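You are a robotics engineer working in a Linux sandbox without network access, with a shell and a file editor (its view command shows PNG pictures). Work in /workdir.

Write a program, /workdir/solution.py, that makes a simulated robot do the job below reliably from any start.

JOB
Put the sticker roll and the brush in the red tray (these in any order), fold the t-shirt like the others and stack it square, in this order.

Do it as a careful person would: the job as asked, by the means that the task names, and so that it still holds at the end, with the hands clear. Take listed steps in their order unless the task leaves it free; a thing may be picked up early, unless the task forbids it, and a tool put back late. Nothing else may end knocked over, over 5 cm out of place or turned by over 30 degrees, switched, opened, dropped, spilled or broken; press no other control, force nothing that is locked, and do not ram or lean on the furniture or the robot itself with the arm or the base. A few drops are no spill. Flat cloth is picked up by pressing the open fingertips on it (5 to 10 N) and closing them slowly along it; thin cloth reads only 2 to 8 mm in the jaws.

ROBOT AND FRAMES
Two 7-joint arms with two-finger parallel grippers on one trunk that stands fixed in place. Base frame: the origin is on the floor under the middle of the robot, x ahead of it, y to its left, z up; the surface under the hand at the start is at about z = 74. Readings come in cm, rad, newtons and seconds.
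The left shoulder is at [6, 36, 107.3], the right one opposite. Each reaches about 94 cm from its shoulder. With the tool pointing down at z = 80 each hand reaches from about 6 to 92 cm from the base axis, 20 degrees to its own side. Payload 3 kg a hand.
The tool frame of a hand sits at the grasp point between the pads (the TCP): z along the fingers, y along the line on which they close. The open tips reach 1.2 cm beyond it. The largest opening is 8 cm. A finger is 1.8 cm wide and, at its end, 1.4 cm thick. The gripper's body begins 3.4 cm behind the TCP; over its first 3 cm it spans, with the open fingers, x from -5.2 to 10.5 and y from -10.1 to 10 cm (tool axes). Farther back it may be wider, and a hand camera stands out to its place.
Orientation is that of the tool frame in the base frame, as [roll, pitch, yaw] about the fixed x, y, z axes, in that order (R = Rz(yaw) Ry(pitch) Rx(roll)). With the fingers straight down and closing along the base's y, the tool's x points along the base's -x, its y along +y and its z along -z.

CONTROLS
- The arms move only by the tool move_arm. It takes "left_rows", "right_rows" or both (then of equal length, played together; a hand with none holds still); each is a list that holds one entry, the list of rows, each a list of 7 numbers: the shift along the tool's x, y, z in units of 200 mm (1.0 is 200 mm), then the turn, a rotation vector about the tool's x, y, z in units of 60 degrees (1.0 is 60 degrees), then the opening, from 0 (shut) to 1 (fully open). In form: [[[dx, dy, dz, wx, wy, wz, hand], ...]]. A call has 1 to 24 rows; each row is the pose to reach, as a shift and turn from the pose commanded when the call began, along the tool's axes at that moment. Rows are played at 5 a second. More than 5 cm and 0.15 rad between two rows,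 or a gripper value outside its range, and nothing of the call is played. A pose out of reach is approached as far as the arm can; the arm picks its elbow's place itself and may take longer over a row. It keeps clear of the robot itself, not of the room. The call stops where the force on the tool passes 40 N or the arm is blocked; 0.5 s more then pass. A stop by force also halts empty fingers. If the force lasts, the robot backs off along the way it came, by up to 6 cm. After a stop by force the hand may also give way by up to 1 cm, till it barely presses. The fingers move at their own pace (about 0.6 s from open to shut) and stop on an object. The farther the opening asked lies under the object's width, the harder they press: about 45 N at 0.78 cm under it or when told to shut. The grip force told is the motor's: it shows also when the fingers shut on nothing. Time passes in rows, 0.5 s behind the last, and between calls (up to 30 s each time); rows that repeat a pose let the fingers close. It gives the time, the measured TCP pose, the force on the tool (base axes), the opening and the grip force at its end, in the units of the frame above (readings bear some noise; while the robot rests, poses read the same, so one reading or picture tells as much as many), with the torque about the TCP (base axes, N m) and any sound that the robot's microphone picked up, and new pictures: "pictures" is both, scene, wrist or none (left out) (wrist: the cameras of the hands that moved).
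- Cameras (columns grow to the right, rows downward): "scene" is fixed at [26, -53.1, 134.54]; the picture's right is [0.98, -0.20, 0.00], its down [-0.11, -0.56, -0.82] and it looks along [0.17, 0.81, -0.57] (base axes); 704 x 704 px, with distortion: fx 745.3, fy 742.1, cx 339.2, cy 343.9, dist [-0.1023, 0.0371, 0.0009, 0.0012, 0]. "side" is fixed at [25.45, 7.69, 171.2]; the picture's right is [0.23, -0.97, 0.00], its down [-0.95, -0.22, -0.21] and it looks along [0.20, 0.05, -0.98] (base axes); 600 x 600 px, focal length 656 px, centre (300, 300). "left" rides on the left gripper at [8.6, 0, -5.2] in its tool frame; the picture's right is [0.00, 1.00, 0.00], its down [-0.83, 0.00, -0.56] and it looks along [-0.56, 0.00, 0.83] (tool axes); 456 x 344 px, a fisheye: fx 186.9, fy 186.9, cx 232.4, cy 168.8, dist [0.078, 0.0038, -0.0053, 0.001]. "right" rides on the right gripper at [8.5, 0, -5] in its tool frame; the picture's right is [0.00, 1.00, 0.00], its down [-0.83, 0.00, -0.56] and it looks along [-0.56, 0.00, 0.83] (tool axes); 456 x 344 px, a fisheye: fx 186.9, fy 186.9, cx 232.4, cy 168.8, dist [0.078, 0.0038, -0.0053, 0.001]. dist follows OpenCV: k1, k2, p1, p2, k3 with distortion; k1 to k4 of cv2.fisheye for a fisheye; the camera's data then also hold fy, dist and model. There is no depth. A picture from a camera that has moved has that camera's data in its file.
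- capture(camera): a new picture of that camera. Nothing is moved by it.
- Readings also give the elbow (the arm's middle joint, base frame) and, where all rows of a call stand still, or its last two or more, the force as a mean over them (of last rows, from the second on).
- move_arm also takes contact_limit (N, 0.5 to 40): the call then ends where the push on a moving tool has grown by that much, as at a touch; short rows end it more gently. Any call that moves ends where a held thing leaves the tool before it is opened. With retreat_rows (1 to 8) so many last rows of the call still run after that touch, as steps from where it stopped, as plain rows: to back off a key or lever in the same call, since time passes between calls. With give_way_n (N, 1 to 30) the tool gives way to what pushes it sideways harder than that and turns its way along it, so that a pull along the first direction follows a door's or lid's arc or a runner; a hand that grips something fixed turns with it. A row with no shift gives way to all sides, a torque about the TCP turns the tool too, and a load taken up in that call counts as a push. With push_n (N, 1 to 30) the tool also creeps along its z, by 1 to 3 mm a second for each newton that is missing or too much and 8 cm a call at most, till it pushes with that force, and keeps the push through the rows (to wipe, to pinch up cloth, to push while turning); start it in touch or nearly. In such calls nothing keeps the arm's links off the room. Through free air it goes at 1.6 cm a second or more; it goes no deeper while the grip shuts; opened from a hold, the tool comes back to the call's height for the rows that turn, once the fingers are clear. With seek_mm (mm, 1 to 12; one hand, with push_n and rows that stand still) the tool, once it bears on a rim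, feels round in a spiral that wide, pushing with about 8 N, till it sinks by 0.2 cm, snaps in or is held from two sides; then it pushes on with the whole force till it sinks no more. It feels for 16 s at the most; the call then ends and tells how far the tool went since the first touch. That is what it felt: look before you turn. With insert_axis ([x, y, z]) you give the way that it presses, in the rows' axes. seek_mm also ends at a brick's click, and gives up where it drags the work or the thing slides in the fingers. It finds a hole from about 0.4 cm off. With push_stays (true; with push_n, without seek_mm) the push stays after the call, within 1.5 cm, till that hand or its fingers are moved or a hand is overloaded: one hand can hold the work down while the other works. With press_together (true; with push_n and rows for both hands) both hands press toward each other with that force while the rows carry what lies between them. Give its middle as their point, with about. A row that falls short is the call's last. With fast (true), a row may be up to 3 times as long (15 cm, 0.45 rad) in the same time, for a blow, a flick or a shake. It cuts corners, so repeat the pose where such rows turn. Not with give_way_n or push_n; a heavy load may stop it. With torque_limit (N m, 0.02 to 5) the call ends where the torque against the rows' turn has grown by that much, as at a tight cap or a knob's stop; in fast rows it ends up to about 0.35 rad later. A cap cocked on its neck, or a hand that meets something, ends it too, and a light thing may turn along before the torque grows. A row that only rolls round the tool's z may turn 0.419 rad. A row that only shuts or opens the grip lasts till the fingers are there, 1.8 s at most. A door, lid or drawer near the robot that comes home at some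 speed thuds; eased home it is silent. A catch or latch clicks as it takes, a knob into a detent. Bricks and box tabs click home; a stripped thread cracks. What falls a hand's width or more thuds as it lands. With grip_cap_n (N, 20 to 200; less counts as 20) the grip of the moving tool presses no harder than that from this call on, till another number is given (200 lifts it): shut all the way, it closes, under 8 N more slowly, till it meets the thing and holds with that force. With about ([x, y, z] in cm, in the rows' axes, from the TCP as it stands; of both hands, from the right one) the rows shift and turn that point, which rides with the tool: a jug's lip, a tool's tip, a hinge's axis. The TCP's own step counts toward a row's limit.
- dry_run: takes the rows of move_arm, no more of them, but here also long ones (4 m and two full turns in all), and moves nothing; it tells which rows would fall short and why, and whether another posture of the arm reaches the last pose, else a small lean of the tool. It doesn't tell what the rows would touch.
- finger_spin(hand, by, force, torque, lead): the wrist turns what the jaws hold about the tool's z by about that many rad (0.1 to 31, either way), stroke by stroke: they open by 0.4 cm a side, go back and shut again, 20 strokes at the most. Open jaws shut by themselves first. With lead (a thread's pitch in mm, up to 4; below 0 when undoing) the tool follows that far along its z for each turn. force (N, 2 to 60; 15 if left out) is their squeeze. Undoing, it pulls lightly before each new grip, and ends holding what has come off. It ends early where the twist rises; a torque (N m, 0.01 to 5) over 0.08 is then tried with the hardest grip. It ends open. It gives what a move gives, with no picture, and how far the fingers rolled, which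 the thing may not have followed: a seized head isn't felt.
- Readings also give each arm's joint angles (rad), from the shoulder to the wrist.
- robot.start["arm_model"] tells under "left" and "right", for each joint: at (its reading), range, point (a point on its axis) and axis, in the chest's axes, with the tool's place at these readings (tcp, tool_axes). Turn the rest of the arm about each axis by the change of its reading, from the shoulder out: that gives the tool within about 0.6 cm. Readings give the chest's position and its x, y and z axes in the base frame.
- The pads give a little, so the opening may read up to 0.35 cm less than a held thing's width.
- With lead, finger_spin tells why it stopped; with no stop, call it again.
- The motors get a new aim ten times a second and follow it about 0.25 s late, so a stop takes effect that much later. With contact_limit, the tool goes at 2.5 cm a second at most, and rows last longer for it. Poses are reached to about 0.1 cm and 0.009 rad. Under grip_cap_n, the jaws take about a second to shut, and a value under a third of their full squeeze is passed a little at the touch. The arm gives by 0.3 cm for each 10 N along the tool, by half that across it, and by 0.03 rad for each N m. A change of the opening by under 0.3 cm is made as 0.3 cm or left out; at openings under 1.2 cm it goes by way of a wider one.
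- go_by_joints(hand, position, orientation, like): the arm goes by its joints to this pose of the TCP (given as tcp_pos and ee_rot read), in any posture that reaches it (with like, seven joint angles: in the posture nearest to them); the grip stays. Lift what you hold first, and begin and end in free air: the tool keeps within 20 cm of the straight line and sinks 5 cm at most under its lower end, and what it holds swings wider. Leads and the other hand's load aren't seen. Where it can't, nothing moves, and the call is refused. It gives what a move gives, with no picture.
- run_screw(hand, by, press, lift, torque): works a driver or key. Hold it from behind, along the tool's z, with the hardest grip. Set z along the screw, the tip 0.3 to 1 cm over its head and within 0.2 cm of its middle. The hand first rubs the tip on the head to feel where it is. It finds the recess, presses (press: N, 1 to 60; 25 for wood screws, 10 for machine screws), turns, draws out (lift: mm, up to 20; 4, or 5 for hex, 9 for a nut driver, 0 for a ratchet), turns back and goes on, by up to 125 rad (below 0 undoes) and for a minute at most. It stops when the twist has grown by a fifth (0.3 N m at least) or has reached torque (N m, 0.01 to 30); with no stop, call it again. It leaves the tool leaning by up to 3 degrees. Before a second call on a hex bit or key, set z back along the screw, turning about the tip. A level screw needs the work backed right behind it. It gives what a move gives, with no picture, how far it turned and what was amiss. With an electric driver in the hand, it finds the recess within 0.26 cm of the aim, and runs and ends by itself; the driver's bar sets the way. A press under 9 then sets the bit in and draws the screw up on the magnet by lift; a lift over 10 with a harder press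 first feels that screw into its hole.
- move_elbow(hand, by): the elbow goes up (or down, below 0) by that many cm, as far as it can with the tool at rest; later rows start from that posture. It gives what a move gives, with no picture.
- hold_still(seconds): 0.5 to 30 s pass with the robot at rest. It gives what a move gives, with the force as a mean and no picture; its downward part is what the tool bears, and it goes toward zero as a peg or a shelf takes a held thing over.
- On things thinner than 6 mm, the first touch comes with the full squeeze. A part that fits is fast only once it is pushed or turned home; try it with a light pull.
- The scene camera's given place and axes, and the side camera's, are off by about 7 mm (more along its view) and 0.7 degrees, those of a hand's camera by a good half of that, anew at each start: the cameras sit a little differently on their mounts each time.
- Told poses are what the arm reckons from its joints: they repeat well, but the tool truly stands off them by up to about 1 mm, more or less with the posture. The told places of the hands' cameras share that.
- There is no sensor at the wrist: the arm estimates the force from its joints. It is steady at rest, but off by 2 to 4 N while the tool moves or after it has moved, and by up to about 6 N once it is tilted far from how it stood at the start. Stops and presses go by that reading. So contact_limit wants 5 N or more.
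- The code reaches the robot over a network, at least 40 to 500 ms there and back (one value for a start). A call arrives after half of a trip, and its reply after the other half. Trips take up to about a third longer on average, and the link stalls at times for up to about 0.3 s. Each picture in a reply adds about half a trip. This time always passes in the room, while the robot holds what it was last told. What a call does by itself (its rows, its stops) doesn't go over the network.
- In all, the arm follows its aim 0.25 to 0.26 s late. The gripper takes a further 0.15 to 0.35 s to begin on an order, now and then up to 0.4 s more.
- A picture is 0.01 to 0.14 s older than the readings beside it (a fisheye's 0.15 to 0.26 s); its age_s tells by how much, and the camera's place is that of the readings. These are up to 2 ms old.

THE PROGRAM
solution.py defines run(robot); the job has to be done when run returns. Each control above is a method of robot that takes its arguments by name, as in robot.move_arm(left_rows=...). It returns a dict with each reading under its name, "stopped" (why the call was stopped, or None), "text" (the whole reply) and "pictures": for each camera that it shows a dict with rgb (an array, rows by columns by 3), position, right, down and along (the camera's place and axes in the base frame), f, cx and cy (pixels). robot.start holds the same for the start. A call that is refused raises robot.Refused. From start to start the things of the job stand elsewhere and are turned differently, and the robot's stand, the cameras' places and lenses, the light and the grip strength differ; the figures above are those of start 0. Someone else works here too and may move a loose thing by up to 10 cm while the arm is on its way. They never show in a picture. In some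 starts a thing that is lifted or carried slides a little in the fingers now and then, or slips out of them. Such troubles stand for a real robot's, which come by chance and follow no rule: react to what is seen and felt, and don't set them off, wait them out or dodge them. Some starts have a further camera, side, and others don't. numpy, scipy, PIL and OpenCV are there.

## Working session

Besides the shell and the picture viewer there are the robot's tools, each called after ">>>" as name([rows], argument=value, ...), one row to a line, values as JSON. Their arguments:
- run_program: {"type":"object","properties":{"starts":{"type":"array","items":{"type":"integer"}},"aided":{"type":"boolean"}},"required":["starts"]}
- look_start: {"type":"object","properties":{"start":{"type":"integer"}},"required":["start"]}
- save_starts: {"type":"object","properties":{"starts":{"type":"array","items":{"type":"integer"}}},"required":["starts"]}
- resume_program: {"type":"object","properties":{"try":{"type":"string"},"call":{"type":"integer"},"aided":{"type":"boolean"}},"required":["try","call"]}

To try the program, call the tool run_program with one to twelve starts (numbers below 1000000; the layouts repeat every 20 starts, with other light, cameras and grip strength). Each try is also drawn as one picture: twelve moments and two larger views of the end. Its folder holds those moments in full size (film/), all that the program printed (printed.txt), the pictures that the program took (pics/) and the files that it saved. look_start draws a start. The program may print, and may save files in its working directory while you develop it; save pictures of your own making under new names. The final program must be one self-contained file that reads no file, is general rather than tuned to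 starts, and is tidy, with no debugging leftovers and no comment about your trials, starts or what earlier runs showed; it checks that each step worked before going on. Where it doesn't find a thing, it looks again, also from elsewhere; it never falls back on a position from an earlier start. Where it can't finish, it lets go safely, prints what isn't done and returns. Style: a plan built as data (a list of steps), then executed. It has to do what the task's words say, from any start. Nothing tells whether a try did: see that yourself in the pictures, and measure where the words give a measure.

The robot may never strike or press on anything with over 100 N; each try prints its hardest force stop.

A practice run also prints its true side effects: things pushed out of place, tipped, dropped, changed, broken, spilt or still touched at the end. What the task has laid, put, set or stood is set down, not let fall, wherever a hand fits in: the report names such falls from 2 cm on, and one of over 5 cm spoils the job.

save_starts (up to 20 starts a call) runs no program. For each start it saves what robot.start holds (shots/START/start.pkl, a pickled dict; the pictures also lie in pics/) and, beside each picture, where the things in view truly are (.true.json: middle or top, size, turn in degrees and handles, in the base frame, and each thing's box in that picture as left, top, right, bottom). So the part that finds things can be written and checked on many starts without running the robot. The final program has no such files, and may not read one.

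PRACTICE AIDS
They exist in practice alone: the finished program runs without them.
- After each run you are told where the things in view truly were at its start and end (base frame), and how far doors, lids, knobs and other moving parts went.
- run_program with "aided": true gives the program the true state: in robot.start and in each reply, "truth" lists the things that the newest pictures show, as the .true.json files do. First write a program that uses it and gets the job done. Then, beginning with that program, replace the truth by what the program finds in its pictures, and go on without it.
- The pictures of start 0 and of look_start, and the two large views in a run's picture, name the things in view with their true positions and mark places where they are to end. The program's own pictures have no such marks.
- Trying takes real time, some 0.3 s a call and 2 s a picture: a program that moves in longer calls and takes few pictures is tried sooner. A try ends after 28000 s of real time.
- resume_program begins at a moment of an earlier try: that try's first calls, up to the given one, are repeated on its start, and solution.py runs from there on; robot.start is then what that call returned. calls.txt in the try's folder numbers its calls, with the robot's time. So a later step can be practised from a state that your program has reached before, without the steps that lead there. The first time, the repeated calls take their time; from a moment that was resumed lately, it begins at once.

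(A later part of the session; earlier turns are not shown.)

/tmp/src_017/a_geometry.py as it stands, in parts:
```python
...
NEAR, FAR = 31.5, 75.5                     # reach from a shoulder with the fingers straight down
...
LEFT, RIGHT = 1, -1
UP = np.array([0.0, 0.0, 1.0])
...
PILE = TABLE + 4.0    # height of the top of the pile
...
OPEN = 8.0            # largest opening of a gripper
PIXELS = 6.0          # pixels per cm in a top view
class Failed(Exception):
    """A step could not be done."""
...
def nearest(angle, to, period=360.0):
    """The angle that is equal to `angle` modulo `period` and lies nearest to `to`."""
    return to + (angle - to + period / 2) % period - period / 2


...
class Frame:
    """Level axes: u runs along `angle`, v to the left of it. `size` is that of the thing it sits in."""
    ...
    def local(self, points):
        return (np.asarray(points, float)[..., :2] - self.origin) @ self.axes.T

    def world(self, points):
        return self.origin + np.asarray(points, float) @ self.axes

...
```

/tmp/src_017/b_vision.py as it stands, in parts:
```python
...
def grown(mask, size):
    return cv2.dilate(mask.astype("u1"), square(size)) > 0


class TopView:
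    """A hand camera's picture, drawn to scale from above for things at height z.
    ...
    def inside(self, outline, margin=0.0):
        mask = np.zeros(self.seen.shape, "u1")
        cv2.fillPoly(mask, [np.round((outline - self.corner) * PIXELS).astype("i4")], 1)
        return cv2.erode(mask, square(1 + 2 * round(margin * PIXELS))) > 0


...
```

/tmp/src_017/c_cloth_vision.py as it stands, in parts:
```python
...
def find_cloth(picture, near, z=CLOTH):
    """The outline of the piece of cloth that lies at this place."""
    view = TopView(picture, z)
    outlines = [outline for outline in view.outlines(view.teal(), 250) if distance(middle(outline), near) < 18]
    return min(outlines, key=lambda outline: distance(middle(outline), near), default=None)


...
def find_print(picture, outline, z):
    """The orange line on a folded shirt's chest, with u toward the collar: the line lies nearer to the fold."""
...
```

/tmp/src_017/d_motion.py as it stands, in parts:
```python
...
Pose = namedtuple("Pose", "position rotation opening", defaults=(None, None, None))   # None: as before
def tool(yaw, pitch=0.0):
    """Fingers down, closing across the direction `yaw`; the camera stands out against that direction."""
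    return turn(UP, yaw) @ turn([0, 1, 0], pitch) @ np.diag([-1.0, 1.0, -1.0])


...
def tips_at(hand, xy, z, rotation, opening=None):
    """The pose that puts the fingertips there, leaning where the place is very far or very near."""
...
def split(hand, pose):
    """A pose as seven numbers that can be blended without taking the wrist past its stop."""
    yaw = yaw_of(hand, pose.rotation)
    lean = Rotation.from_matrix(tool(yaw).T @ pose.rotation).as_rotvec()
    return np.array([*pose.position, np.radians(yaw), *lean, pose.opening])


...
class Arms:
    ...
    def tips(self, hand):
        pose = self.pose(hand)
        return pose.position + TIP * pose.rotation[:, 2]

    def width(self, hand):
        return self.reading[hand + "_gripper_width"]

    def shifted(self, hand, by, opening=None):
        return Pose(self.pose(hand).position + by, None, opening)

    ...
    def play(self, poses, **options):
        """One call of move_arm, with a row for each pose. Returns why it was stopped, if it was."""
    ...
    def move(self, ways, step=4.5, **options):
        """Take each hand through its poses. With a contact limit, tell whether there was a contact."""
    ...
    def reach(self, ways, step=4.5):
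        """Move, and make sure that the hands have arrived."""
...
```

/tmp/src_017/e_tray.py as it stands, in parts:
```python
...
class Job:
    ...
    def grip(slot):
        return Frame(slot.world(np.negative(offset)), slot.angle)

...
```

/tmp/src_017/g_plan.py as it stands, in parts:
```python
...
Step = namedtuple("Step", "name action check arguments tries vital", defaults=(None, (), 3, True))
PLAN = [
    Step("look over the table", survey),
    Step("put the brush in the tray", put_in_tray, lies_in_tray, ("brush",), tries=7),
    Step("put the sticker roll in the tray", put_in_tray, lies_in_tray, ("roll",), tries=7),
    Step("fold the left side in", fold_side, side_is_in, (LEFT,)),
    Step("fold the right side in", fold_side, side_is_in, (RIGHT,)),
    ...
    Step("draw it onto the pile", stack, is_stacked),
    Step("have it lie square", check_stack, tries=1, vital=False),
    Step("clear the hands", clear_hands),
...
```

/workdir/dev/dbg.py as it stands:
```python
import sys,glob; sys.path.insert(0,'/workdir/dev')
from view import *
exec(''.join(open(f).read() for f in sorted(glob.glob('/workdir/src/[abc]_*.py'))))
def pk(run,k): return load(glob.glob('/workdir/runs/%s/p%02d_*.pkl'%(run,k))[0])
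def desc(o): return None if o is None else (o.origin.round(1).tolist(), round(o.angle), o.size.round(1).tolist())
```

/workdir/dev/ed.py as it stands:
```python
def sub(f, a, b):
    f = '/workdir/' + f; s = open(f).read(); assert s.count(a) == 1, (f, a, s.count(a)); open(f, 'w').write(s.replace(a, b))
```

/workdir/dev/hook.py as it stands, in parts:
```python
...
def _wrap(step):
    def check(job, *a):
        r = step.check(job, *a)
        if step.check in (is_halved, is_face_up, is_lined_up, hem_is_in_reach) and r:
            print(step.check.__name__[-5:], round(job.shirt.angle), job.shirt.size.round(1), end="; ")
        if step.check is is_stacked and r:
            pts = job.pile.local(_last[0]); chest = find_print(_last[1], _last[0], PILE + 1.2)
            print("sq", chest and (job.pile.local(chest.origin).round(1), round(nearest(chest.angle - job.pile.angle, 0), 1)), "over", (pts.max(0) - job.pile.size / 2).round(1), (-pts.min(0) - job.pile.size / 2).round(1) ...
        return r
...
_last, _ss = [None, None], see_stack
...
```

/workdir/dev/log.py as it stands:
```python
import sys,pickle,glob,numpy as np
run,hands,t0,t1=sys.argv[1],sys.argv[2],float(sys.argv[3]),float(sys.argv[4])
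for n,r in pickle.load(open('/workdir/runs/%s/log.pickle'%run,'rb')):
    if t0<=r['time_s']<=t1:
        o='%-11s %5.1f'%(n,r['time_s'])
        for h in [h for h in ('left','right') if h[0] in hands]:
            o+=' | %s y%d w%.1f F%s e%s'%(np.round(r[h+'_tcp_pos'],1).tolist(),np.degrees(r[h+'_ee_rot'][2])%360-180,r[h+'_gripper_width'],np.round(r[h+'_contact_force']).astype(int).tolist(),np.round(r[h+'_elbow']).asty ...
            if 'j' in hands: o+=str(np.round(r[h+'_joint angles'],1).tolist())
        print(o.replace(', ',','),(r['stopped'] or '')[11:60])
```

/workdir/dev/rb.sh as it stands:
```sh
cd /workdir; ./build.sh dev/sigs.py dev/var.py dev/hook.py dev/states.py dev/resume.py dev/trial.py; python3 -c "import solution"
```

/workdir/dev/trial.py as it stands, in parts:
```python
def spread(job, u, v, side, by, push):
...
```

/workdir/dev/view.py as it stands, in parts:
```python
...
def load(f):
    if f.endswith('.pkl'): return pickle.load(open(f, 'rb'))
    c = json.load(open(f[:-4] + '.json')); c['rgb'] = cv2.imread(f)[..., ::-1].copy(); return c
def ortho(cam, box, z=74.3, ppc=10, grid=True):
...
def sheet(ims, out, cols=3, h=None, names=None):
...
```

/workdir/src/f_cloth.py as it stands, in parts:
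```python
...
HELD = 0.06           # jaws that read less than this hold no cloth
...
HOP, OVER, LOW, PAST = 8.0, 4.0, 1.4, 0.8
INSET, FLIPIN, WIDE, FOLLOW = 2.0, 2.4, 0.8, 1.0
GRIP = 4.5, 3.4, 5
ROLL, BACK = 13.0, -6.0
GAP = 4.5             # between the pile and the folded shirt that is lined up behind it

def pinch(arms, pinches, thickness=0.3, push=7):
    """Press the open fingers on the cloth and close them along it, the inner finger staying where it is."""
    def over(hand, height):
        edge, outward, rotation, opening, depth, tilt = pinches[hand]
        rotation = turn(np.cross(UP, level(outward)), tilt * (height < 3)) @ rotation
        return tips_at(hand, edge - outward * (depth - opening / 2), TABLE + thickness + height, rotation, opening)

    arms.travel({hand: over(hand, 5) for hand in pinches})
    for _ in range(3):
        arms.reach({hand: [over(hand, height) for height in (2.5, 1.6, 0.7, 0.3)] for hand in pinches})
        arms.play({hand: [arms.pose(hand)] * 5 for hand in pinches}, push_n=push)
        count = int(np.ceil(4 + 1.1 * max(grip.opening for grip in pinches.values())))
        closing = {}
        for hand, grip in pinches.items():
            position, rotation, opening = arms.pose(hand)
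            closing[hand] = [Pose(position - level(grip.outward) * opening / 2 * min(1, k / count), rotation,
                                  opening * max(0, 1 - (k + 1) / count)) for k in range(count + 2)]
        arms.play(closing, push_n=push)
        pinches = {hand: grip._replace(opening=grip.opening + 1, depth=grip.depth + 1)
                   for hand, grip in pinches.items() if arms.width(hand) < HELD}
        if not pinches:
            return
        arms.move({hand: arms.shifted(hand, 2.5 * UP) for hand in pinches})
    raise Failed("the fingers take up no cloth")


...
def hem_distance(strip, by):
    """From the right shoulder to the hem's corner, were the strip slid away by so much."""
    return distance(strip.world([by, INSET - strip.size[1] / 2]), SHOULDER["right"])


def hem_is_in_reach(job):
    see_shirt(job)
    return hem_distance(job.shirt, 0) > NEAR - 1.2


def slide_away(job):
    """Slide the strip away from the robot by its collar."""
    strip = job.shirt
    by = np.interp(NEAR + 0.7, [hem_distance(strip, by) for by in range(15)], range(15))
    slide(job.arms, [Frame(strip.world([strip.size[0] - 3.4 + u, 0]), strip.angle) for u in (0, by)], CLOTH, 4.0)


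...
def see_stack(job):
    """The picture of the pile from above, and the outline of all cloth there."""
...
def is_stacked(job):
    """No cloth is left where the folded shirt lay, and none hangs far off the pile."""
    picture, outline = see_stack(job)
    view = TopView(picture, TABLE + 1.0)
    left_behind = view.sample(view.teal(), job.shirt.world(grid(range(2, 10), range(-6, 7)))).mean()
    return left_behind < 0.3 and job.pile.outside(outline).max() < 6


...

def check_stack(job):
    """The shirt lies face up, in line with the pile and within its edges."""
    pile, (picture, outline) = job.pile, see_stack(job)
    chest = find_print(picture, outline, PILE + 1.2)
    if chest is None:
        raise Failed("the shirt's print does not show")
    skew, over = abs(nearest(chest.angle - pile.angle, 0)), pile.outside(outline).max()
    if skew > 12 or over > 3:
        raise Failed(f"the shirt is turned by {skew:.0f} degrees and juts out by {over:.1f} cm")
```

View /workdir/v/a.jpg

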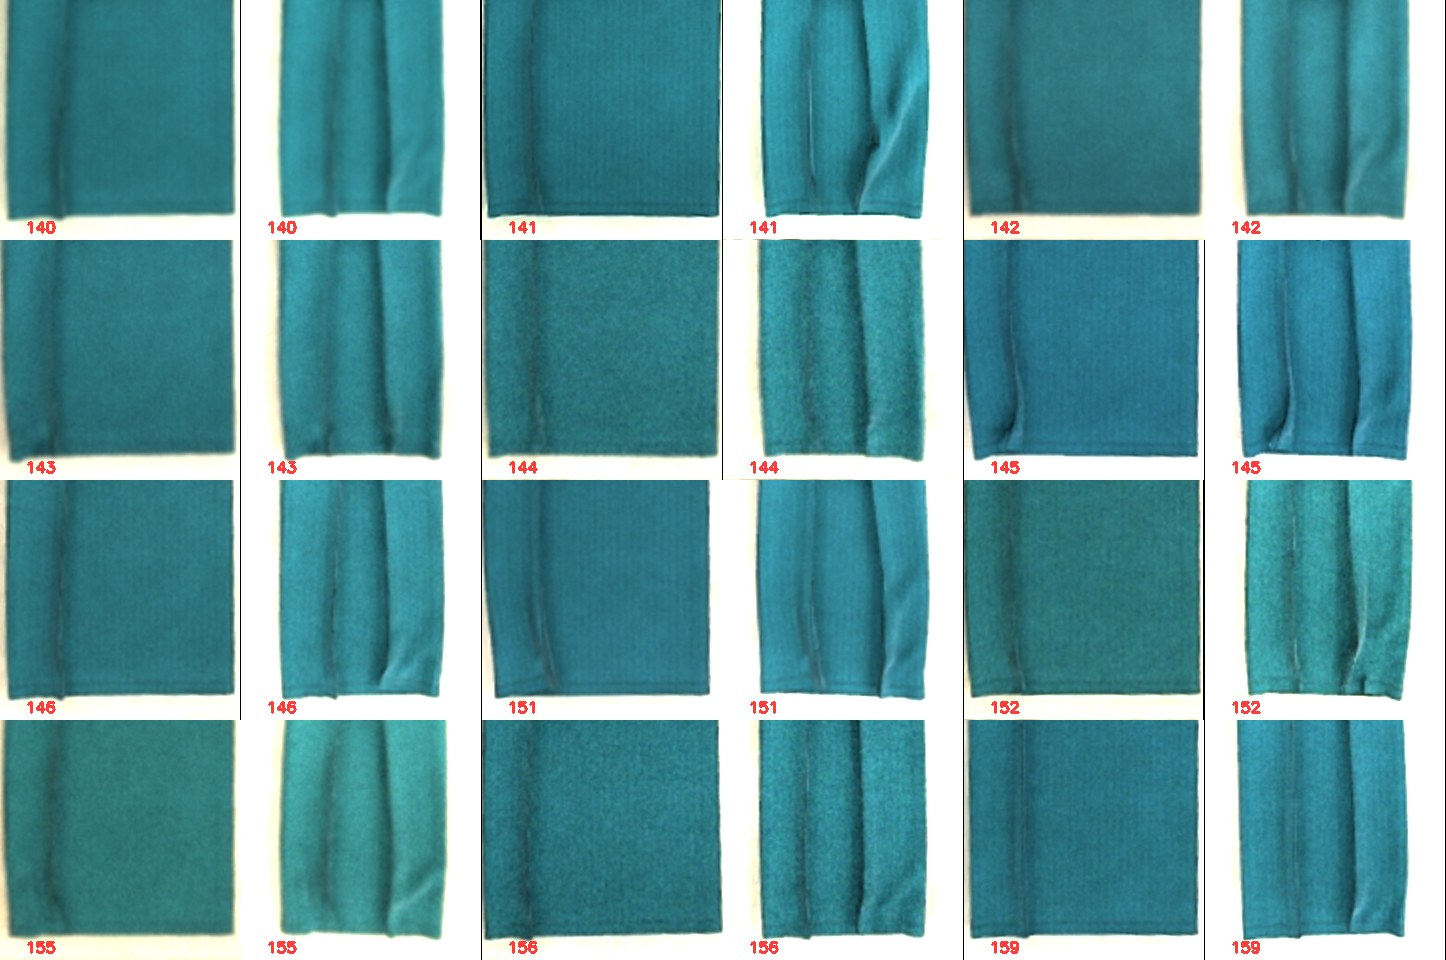

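```bash
cd /workdir; python3 dev/log.py 017_start140 lrj 158 182; echo; python3 dev/log.py 017_start146 lrj 160 185 | head -8;  echo; python3 dev/log.py 017_start141 lrj 140 160 | head -9
```

```text
travel      160.8 | [39.6,11.9,95.2] y-90 w4.2 F[0,-1,0] e[7,34,140][0.5,-0.2,0.2,2.7,0.0,0.7,-1.0] | [39.2,-27.5,95.3] y89 w4.2 F[2,-1,-2] e[1,-40,139][0.4,-0.4,-0.2,2.9,-0.1,0.7,-1.2] 
travel      163.4 | [30.8,1.0,80.9] y-90 w4.2 F[0,1,1] e[17,25,136][0.6,0.2,0.3,2.6,-0.2,0.3,-0.5] | [30.6,-16.5,80.9] y89 w4.2 F[1,0,0] e[13,-30,139][0.6,0.0,0.1,3.0,-0.1,0.1,-0.8] 
reach       165.2 | [30.6,1.0,76.2] y-90 w4.2 F[0,0,0] e[18,20,133][0.9,0.4,-0.0,2.6,-0.6,0.1,-0.1] | [30.6,-16.6,76.1] y89 w4.2 F[2,-1,-2] e[17,-22,135][1.1,0.3,-0.6,2.9,-0.7,-0.2,-0.3] 
pinch       167.1 | [30.7,1.0,75.6] y-90 w4.2 F[0,0,6] e[19,20,133][0.9,0.4,-0.1,2.6,-0.6,0.1,-0.1] | [30.6,-16.5,75.6] y89 w4.2 F[0,2,7] e[18,-22,134][1.1,0.4,-0.6,2.9,-0.7,-0.2,-0.2] 
pinch       169.1 | [31.0,1.0,75.5] y-90 w1.8 F[1,0,4] e[19,20,133][0.9,0.4,-0.1,2.6,-0.6,0.1,-0.1] | [31.0,-16.5,75.6] y89 w1.8 F[3,0,2] e[18,-21,134][1.1,0.4,-0.6,2.9,-0.7,-0.2,-0.2] row 5 (right hand): the force on the tool passed 
carry_cloth 171.0 | [32.7,1.2,78.5] y-90 w0.3 F[-1,-1,2] e[20,24,134][0.6,0.3,0.3,2.6,-0.4,0.3,-0.4] | [32.5,-16.8,78.4] y89 w0.4 F[1,0,-2] e[19,-31,137][0.3,0.2,0.2,2.9,-0.5,0.1,-0.5] 
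carry_cloth 173.8 | [29.5,1.4,102.4] y-90 w0.3 F[2,0,0] e[0,35,139][0.5,-0.4,0.5,2.6,0.2,0.9,-0.8] | [29.4,-17.0,102.5] y89 w0.4 F[4,1,-2] e[-11,-38,135][0.3,-0.8,0.4,2.8,0.2,1.1,-1.1] 
fold_in_half 179.0 | [56.0,0.6,77.3] y-90 w0.3 F[0,-2,2] e[30,25,127][0.4,0.7,0.2,1.9,-0.3,0.5,-0.8] | [56.0,-18.0,77.3] y89 w0.4 F[2,2,-1] e[29,-32,130][0.1,0.5,0.2,2.2,-0.3,0.4,-1.0] 
let_go      180.4 | [56.0,0.6,77.3] y-90 w3.6 F[0,-1,2] e[30,25,127][0.4,0.7,0.2,1.9,-0.3,0.5,-0.8] | [56.0,-18.0,77.3] y89 w3.6 F[3,1,-2] e[29,-32,130][0.1,0.5,0.2,2.2,-0.3,0.4,-1.0] 

fold_in_half 160.8 | [55.8,0.9,77.3] y-90 w0.4 F[-2,0,1] e[29,23,127][0.5,0.7,0.2,2.0,-0.2,0.5,-0.8] | [55.6,-17.4,77.2] y90 w0.5 F[0,1,2] e[29,-31,131][0.1,0.5,0.2,2.3,-0.3,0.4,-1.0] 
let_go      162.1 | [55.8,0.9,77.3] y-90 w3.6 F[-1,1,0] e[29,23,127][0.5,0.7,0.2,2.0,-0.2,0.5,-0.8] | [55.6,-17.4,77.2] y90 w3.6 F[0,0,1] e[29,-31,131][0.1,0.5,0.2,2.3,-0.3,0.4,-1.0] 
let_go      165.1 | [61.8,1.0,85.1] y-90 w3.6 F[-1,0,-1] e[28,25,128][0.4,0.6,0.2,1.8,-0.2,0.8,-0.9] | [61.6,-17.4,85.1] y90 w3.6 F[0,-1,0] e[27,-33,132][0.0,0.5,0.3,2.1,-0.2,0.6,-1.1] 
part        166.8 | [61.8,12.0,91.2] y-90 w3.6 F[-1,0,0] e[24,30,134][0.3,0.4,0.2,2.0,-0.1,0.8,-1.1] | [61.6,-28.4,91.2] y90 w3.6 F[0,0,1] e[22,-36,136][-0.1,0.3,0.3,2.2,-0.1,0.7,-1.4] 
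travel      170.9 | [50.1,21.0,98.2] y-30 w8.0 F[0,0,-1] e[10,34,140][0.3,-0.1,0.1,2.5,0.0,0.8,-0.2] | [51.6,-8.0,101.5] y0 w8.0 F[1,1,0] e[22,-30,135][0.2,0.3,0.3,1.8,0.2,1.5,0.5] 
travel      172.7 | [50.1,21.0,98.2] y-30 w8.0 F[0,0,-1] e[10,34,140][0.3,-0.1,0.1,2.5,0.0,0.8,-0.2] | [52.6,-8.3,101.4] y0 w8.0 F[1,1,2] e[22,-30,135][0.2,0.3,0.3,1.8,0.2,1.5,0.4] 
travel      177.2 | [44.5,11.0,95.2] y-88 w4.5 F[0,0,0] e[10,33,139][0.4,-0.1,0.2,2.5,0.0,0.7,-1.0] | [45.4,-27.5,95.2] y91 w4.5 F[1,1,0] e[6,-35,140][0.2,-0.2,0.0,2.7,0.0,0.7,-1.4] 
travel      179.6 | [36.1,-0.3,81.1] y-88 w4.5 F[-2,1,1] e[19,25,135][0.6,0.3,0.2,2.5,-0.2,0.4,-0.5] | [36.5,-16.8,81.1] y91 w4.5 F[0,-1,0] e[16,-31,138][0.3,0.1,0.2,2.8,-0.1,0.2,-0.9] 

travel      141.3 | [35.7,-5.9,80.9] y-90 w4.2 F[0,2,-1] e[20,22,133][0.7,0.4,0.2,2.3,-0.2,0.4,-0.5] | [35.4,-21.7,80.9] y89 w4.2 F[0,-2,0] e[15,-32,138][0.3,0.1,0.1,2.9,-0.1,0.1,-1.1] 
reach       142.9 | [35.5,-5.9,76.2] y-90 w4.2 F[2,2,0] e[20,18,131][0.9,0.5,0.0,2.3,-0.4,0.3,-0.2] | [35.3,-21.7,76.2] y89 w4.2 F[0,-2,0] e[21,-26,135][0.8,0.3,-0.4,2.9,-0.4,-0.2,-0.7] 
pinch       144.5 | [35.6,-5.8,75.6] y-90 w4.2 F[-1,4,7] e[20,18,130][0.9,0.5,0.0,2.3,-0.4,0.2,-0.2] | [35.4,-21.7,75.5] y89 w4.2 F[0,-4,7] e[21,-26,134][0.7,0.4,-0.4,2.9,-0.4,-0.2,-0.7] 
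pinch       147.7 | [37.7,-5.9,75.5] y-90 w0.8 F[-2,1,7] e[21,18,130][0.8,0.6,0.0,2.3,-0.4,0.3,-0.3] | [37.5,-21.7,75.5] y89 w0.4 F[-2,0,6] e[22,-27,134][0.7,0.4,-0.3,2.8,-0.5,-0.2,-0.7] 
carry_cloth 148.7 | [37.4,-5.6,78.2] y-90 w0.7 F[2,2,1] e[22,21,132][0.7,0.5,0.2,2.3,-0.3,0.4,-0.4] | [37.4,-22.0,78.3] y89 w0.4 F[2,2,-1] e[20,-32,137][0.2,0.2,0.1,2.9,-0.3,0.1,-0.9] 
carry_cloth 151.3 | [34.5,-5.3,102.7] y-90 w0.7 F[2,-1,-1] e[8,31,140][0.6,-0.1,0.4,2.3,0.1,0.9,-0.6] | [34.0,-22.1,102.7] y89 w0.4 F[0,2,-1] e[-9,-37,136][0.2,-0.7,0.3,2.8,0.2,1.0,-1.3] 
fold_in_half 156.1 | [59.6,-6.6,77.3] y-90 w0.7 F[0,1,2] e[31,21,122][0.5,0.8,0.2,1.6,-0.3,0.7,-0.8] | [59.4,-23.3,77.4] y89 w0.4 F[1,0,0] e[29,-33,130][0.1,0.6,0.2,2.2,-0.2,0.4,-1.2] 
let_go      157.3 | [59.6,-6.6,77.3] y-90 w3.6 F[0,2,2] e[31,21,122][0.5,0.8,0.2,1.6,-0.3,0.7,-0.8] | [59.4,-23.3,77.2] y89 w3.6 F[1,-1,0] e[29,-33,130][0.1,0.6,0.2,2.2,-0.2,0.4,-1.2] 
```

```bash
cd /workdir; cat >> src/c_cloth_vision.py <<'E'
def find_creases(picture, outline, z):
    """Points where the plain cloth inside the outline is sharply shaded."""
    view = TopView(picture, z)
    shade = np.log(view.g + view.b)
    ink = grown(view.r > 1.6 * np.median(view.r[view.inside(outline)]), 7)
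    plain = (view.inside(outline, 1.2) & ~ink).astype("f4")
    fine, coarse = (cv2.GaussianBlur(shade * plain, (0, 0), blur) / (cv2.GaussianBlur(plain, (0, 0), blur) + 1e-6)
                    for blur in (1.5, 9.0))
    return view.xy[(plain > 0) & (abs(fine - coarse) > 0.07)]


E
python3 - <<'E'
exec(open('/workdir/dev/dbg.py').read())
ims=[];names=[]
fs=sorted(glob.glob('/workdir/runs/017_*/p*check_stack.pkl'))+sorted(glob.glob('/workdir/runs/01[89]_*/p*is_stacked.pkl')+glob.glob('/workdir/runs/02*/p*is_stacked.pkl'))
for f in fs:
    c=load(f); p=c['position']; o=find_cloth(c,np.array(p[:2]),79.2); pts=find_creases(c,o,79.2)
    im=ortho(c,(p[0]-15,p[0]+15,p[1]-15,p[1]+15),z=79.2,ppc=6,grid=False)
    im[((p[0]+15-pts[:,0])*6).astype(int).clip(0,179),((p[1]+15-pts[:,1])*6).astype(int).clip(0,179)]=(255,0,255)
    ims.append(im); names.append(f.split('start')[1][:3]+' %.0f'%(len(pts)/36))
sheet(ims,'/workdir/v/a.jpg',8,180,names)
E
```

```text
(no output)
```

View /workdir/v/a.jpg

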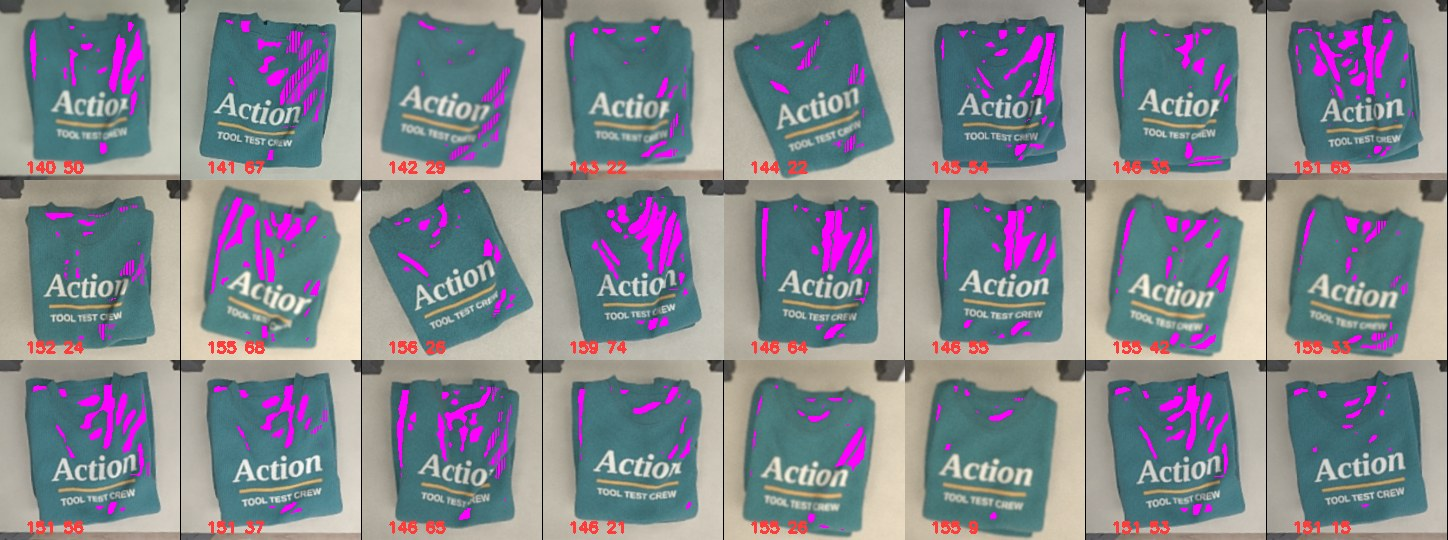

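```bash
cd /workdir; python3 - <<'E'
import sys; sys.path.insert(0,'/workdir/dev')
from ed import sub
sub('src/c_cloth_vision.py','''def find_creases(picture, outline, z):
    """Points where the plain cloth inside the outline is sharply shaded."""''','''def creased_area(picture, outline, z):
    """How many square cm of the plain cloth inside the outline are sharply shaded."""''')
sub('src/c_cloth_vision.py','return view.xy[(plain > 0) & (abs(fine - coarse) > 0.07)]','return np.sum(plain * (abs(fine - coarse) > 0.07)) / PIXELS ** 2')
sub('src/f_cloth.py','def check_stack(job):','''def spread(arms, jaws, side):
    """Press both fingers on the top of the pile; one holds the cloth while the other draws it to that side."""
    def pose(z, apart=0.0):
        return tips_at("right", jaws.world([0, side * apart / 2]), z, tool(jaws.angle), OPEN - PULL + apart)

    arms.reach({"right": pose(PILE + 5.5)})
    arms.reach({"right": pose(PILE + 1.9)}, step=1.2)
    arms.play({"right": [arms.pose("right")] * 6}, push_n=4)
    z = arms.tips("right")[2]
    arms.play({"right": [pose(z, min(apart, PULL)) for apart in np.linspace(0, 1.3 * PULL, 10)]}, push_n=4)
    arms.move({"right": arms.shifted("right", 4.5 * UP)}, step=2.0)


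def smooth(job):
    """Draw the pleats that carrying has left out toward the sides."""
    for u, v, slant in SPREADS:
        for side in (RIGHT, LEFT):
            spread(job.arms, Frame(job.pile.world([u, side * v]), job.pile.angle + side * slant), side)
    creased = creased_area(*see_stack(job), PILE + 1.2)
    if creased > CREASED:
        raise Failed(f"{creased:.0f} square cm of the top are still creased")


def check_stack(job):''')
sub('src/f_cloth.py','GRIP = 4.5, 3.4, 5\n','GRIP = 4.5, 3.4, 5\nSPREADS, PULL, CREASED = [(-5.5, 4.3, 30), (6.5, 3.7, 0)], 2.0, 18\n')
sub('src/f_cloth.py','INSET, FLIPIN, WIDE, FOLLOW = 2.0, 2.4, 0.8, 1.0','INSET, FLIPIN, WIDE, FOLLOW = 2.0, 2.4, 1.1, 1.0')
sub('src/f_cloth.py','hem_distance(job.shirt, 0) > NEAR - 1.2','hem_distance(job.shirt, 0) > NEAR - 0.4')
sub('src/f_cloth.py','np.interp(NEAR + 0.7, [','np.interp(NEAR + 1.0, [')
sub('src/f_cloth.py','strip.world([by, INSET - strip.size[1] / 2])','strip.world([by, 2 - strip.size[1] / 2])')
sub('src/f_cloth.py','if arms.width(hand) < HELD}','if not HELD < arms.width(hand) < 1.6}')
sub('src/f_cloth.py','''        arms.move({hand: arms.shifted(hand, 2.5 * UP) for hand in pinches})''','''        arms.move({hand: [Pose(opening=grip.opening), arms.shifted(hand, 2.5 * UP)] for hand, grip in pinches.items()})''')
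sub('src/g_plan.py','''    Step("have it lie square", check_stack, tries=1, vital=False),''','''    Step("smooth it", smooth, vital=False),
    Step("have it lie square", check_stack, tries=1, vital=False),''')
open('dev/hook.py','a').write('''
_ca = creased_area
def creased_area(*a):
    r = _ca(*a); print("cr %.0f" % r, end=" "); return r
_cs = check_stack
def _check(job):
    _cs(job); pts = job.pile.local(_last[0]); chest = find_print(_last[1], _last[0], PILE + 1.2)
    print("end", job.pile.local(chest.origin).round(1), round(nearest(chest.angle - job.pile.angle, 0), 1), (pts.max(0) - job.pile.size / 2).round(1), (-pts.min(0) - job.pile.size / 2).round(1), end="; ")
PLAN[:] = [s._replace(action=_check) if s.action is _cs else s for s in PLAN]
''')
sub('dev/hook.py','''            print("sq", chest and (job.pile.local(chest.origin).round(1), round(nearest(chest.angle - job.pile.angle, 0), 1)), "over", (pts.max(0) - job.pile.size / 2).round(1), (-pts.min(0) - job.pile.size / 2).round(1), end="; ")''','''            creased_area(_last[1], _last[0], PILE + 1.2)''')
E
cat > dev/var.py <<'E'
_S = [(8, 4, 1.4), (7, 3.5, 2.4), (5.8, 3, 1.5)]
VAR = {k: dict(INSET=[2.0, 3.2][i % 2], HOP=_S[i % 3][0], OVER=_S[i % 3][1], LOW=_S[i % 3][2], ROLL=[13, 15][i // 2 % 2])
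       for i, k in enumerate([0, 2, 4, 6, 7, 8, 9, 10, 13, 14, 17, 18])}
E
./build.sh dev/sigs.py dev/var.py dev/hook.py; cd /tmp/w/r; python3 /workdir/dev/fake2.py 0 2>&1 | cut -c1-600 | tail -20
```

```text
2.0 8 4 1.4 13; 0.40/0.40 0.40/0.40 0.40/0.40 aside -0.3; alved 0 [25.2 20.7]; 0.40/0.40 ce_up 180 [25.1 20.7]; ed_up 10 [25.1 20.8]; 0.40 cr 0 cr 0 end [-5.7  0.1] 0.2 [-0.7 -0.6] [-0.6 -0.6]; Not done: bring the hem within reach
== 0 time 355 [('roll', [-4.1, 0.0], 30), ('brush', [3.1, 0.0], 90)]
```

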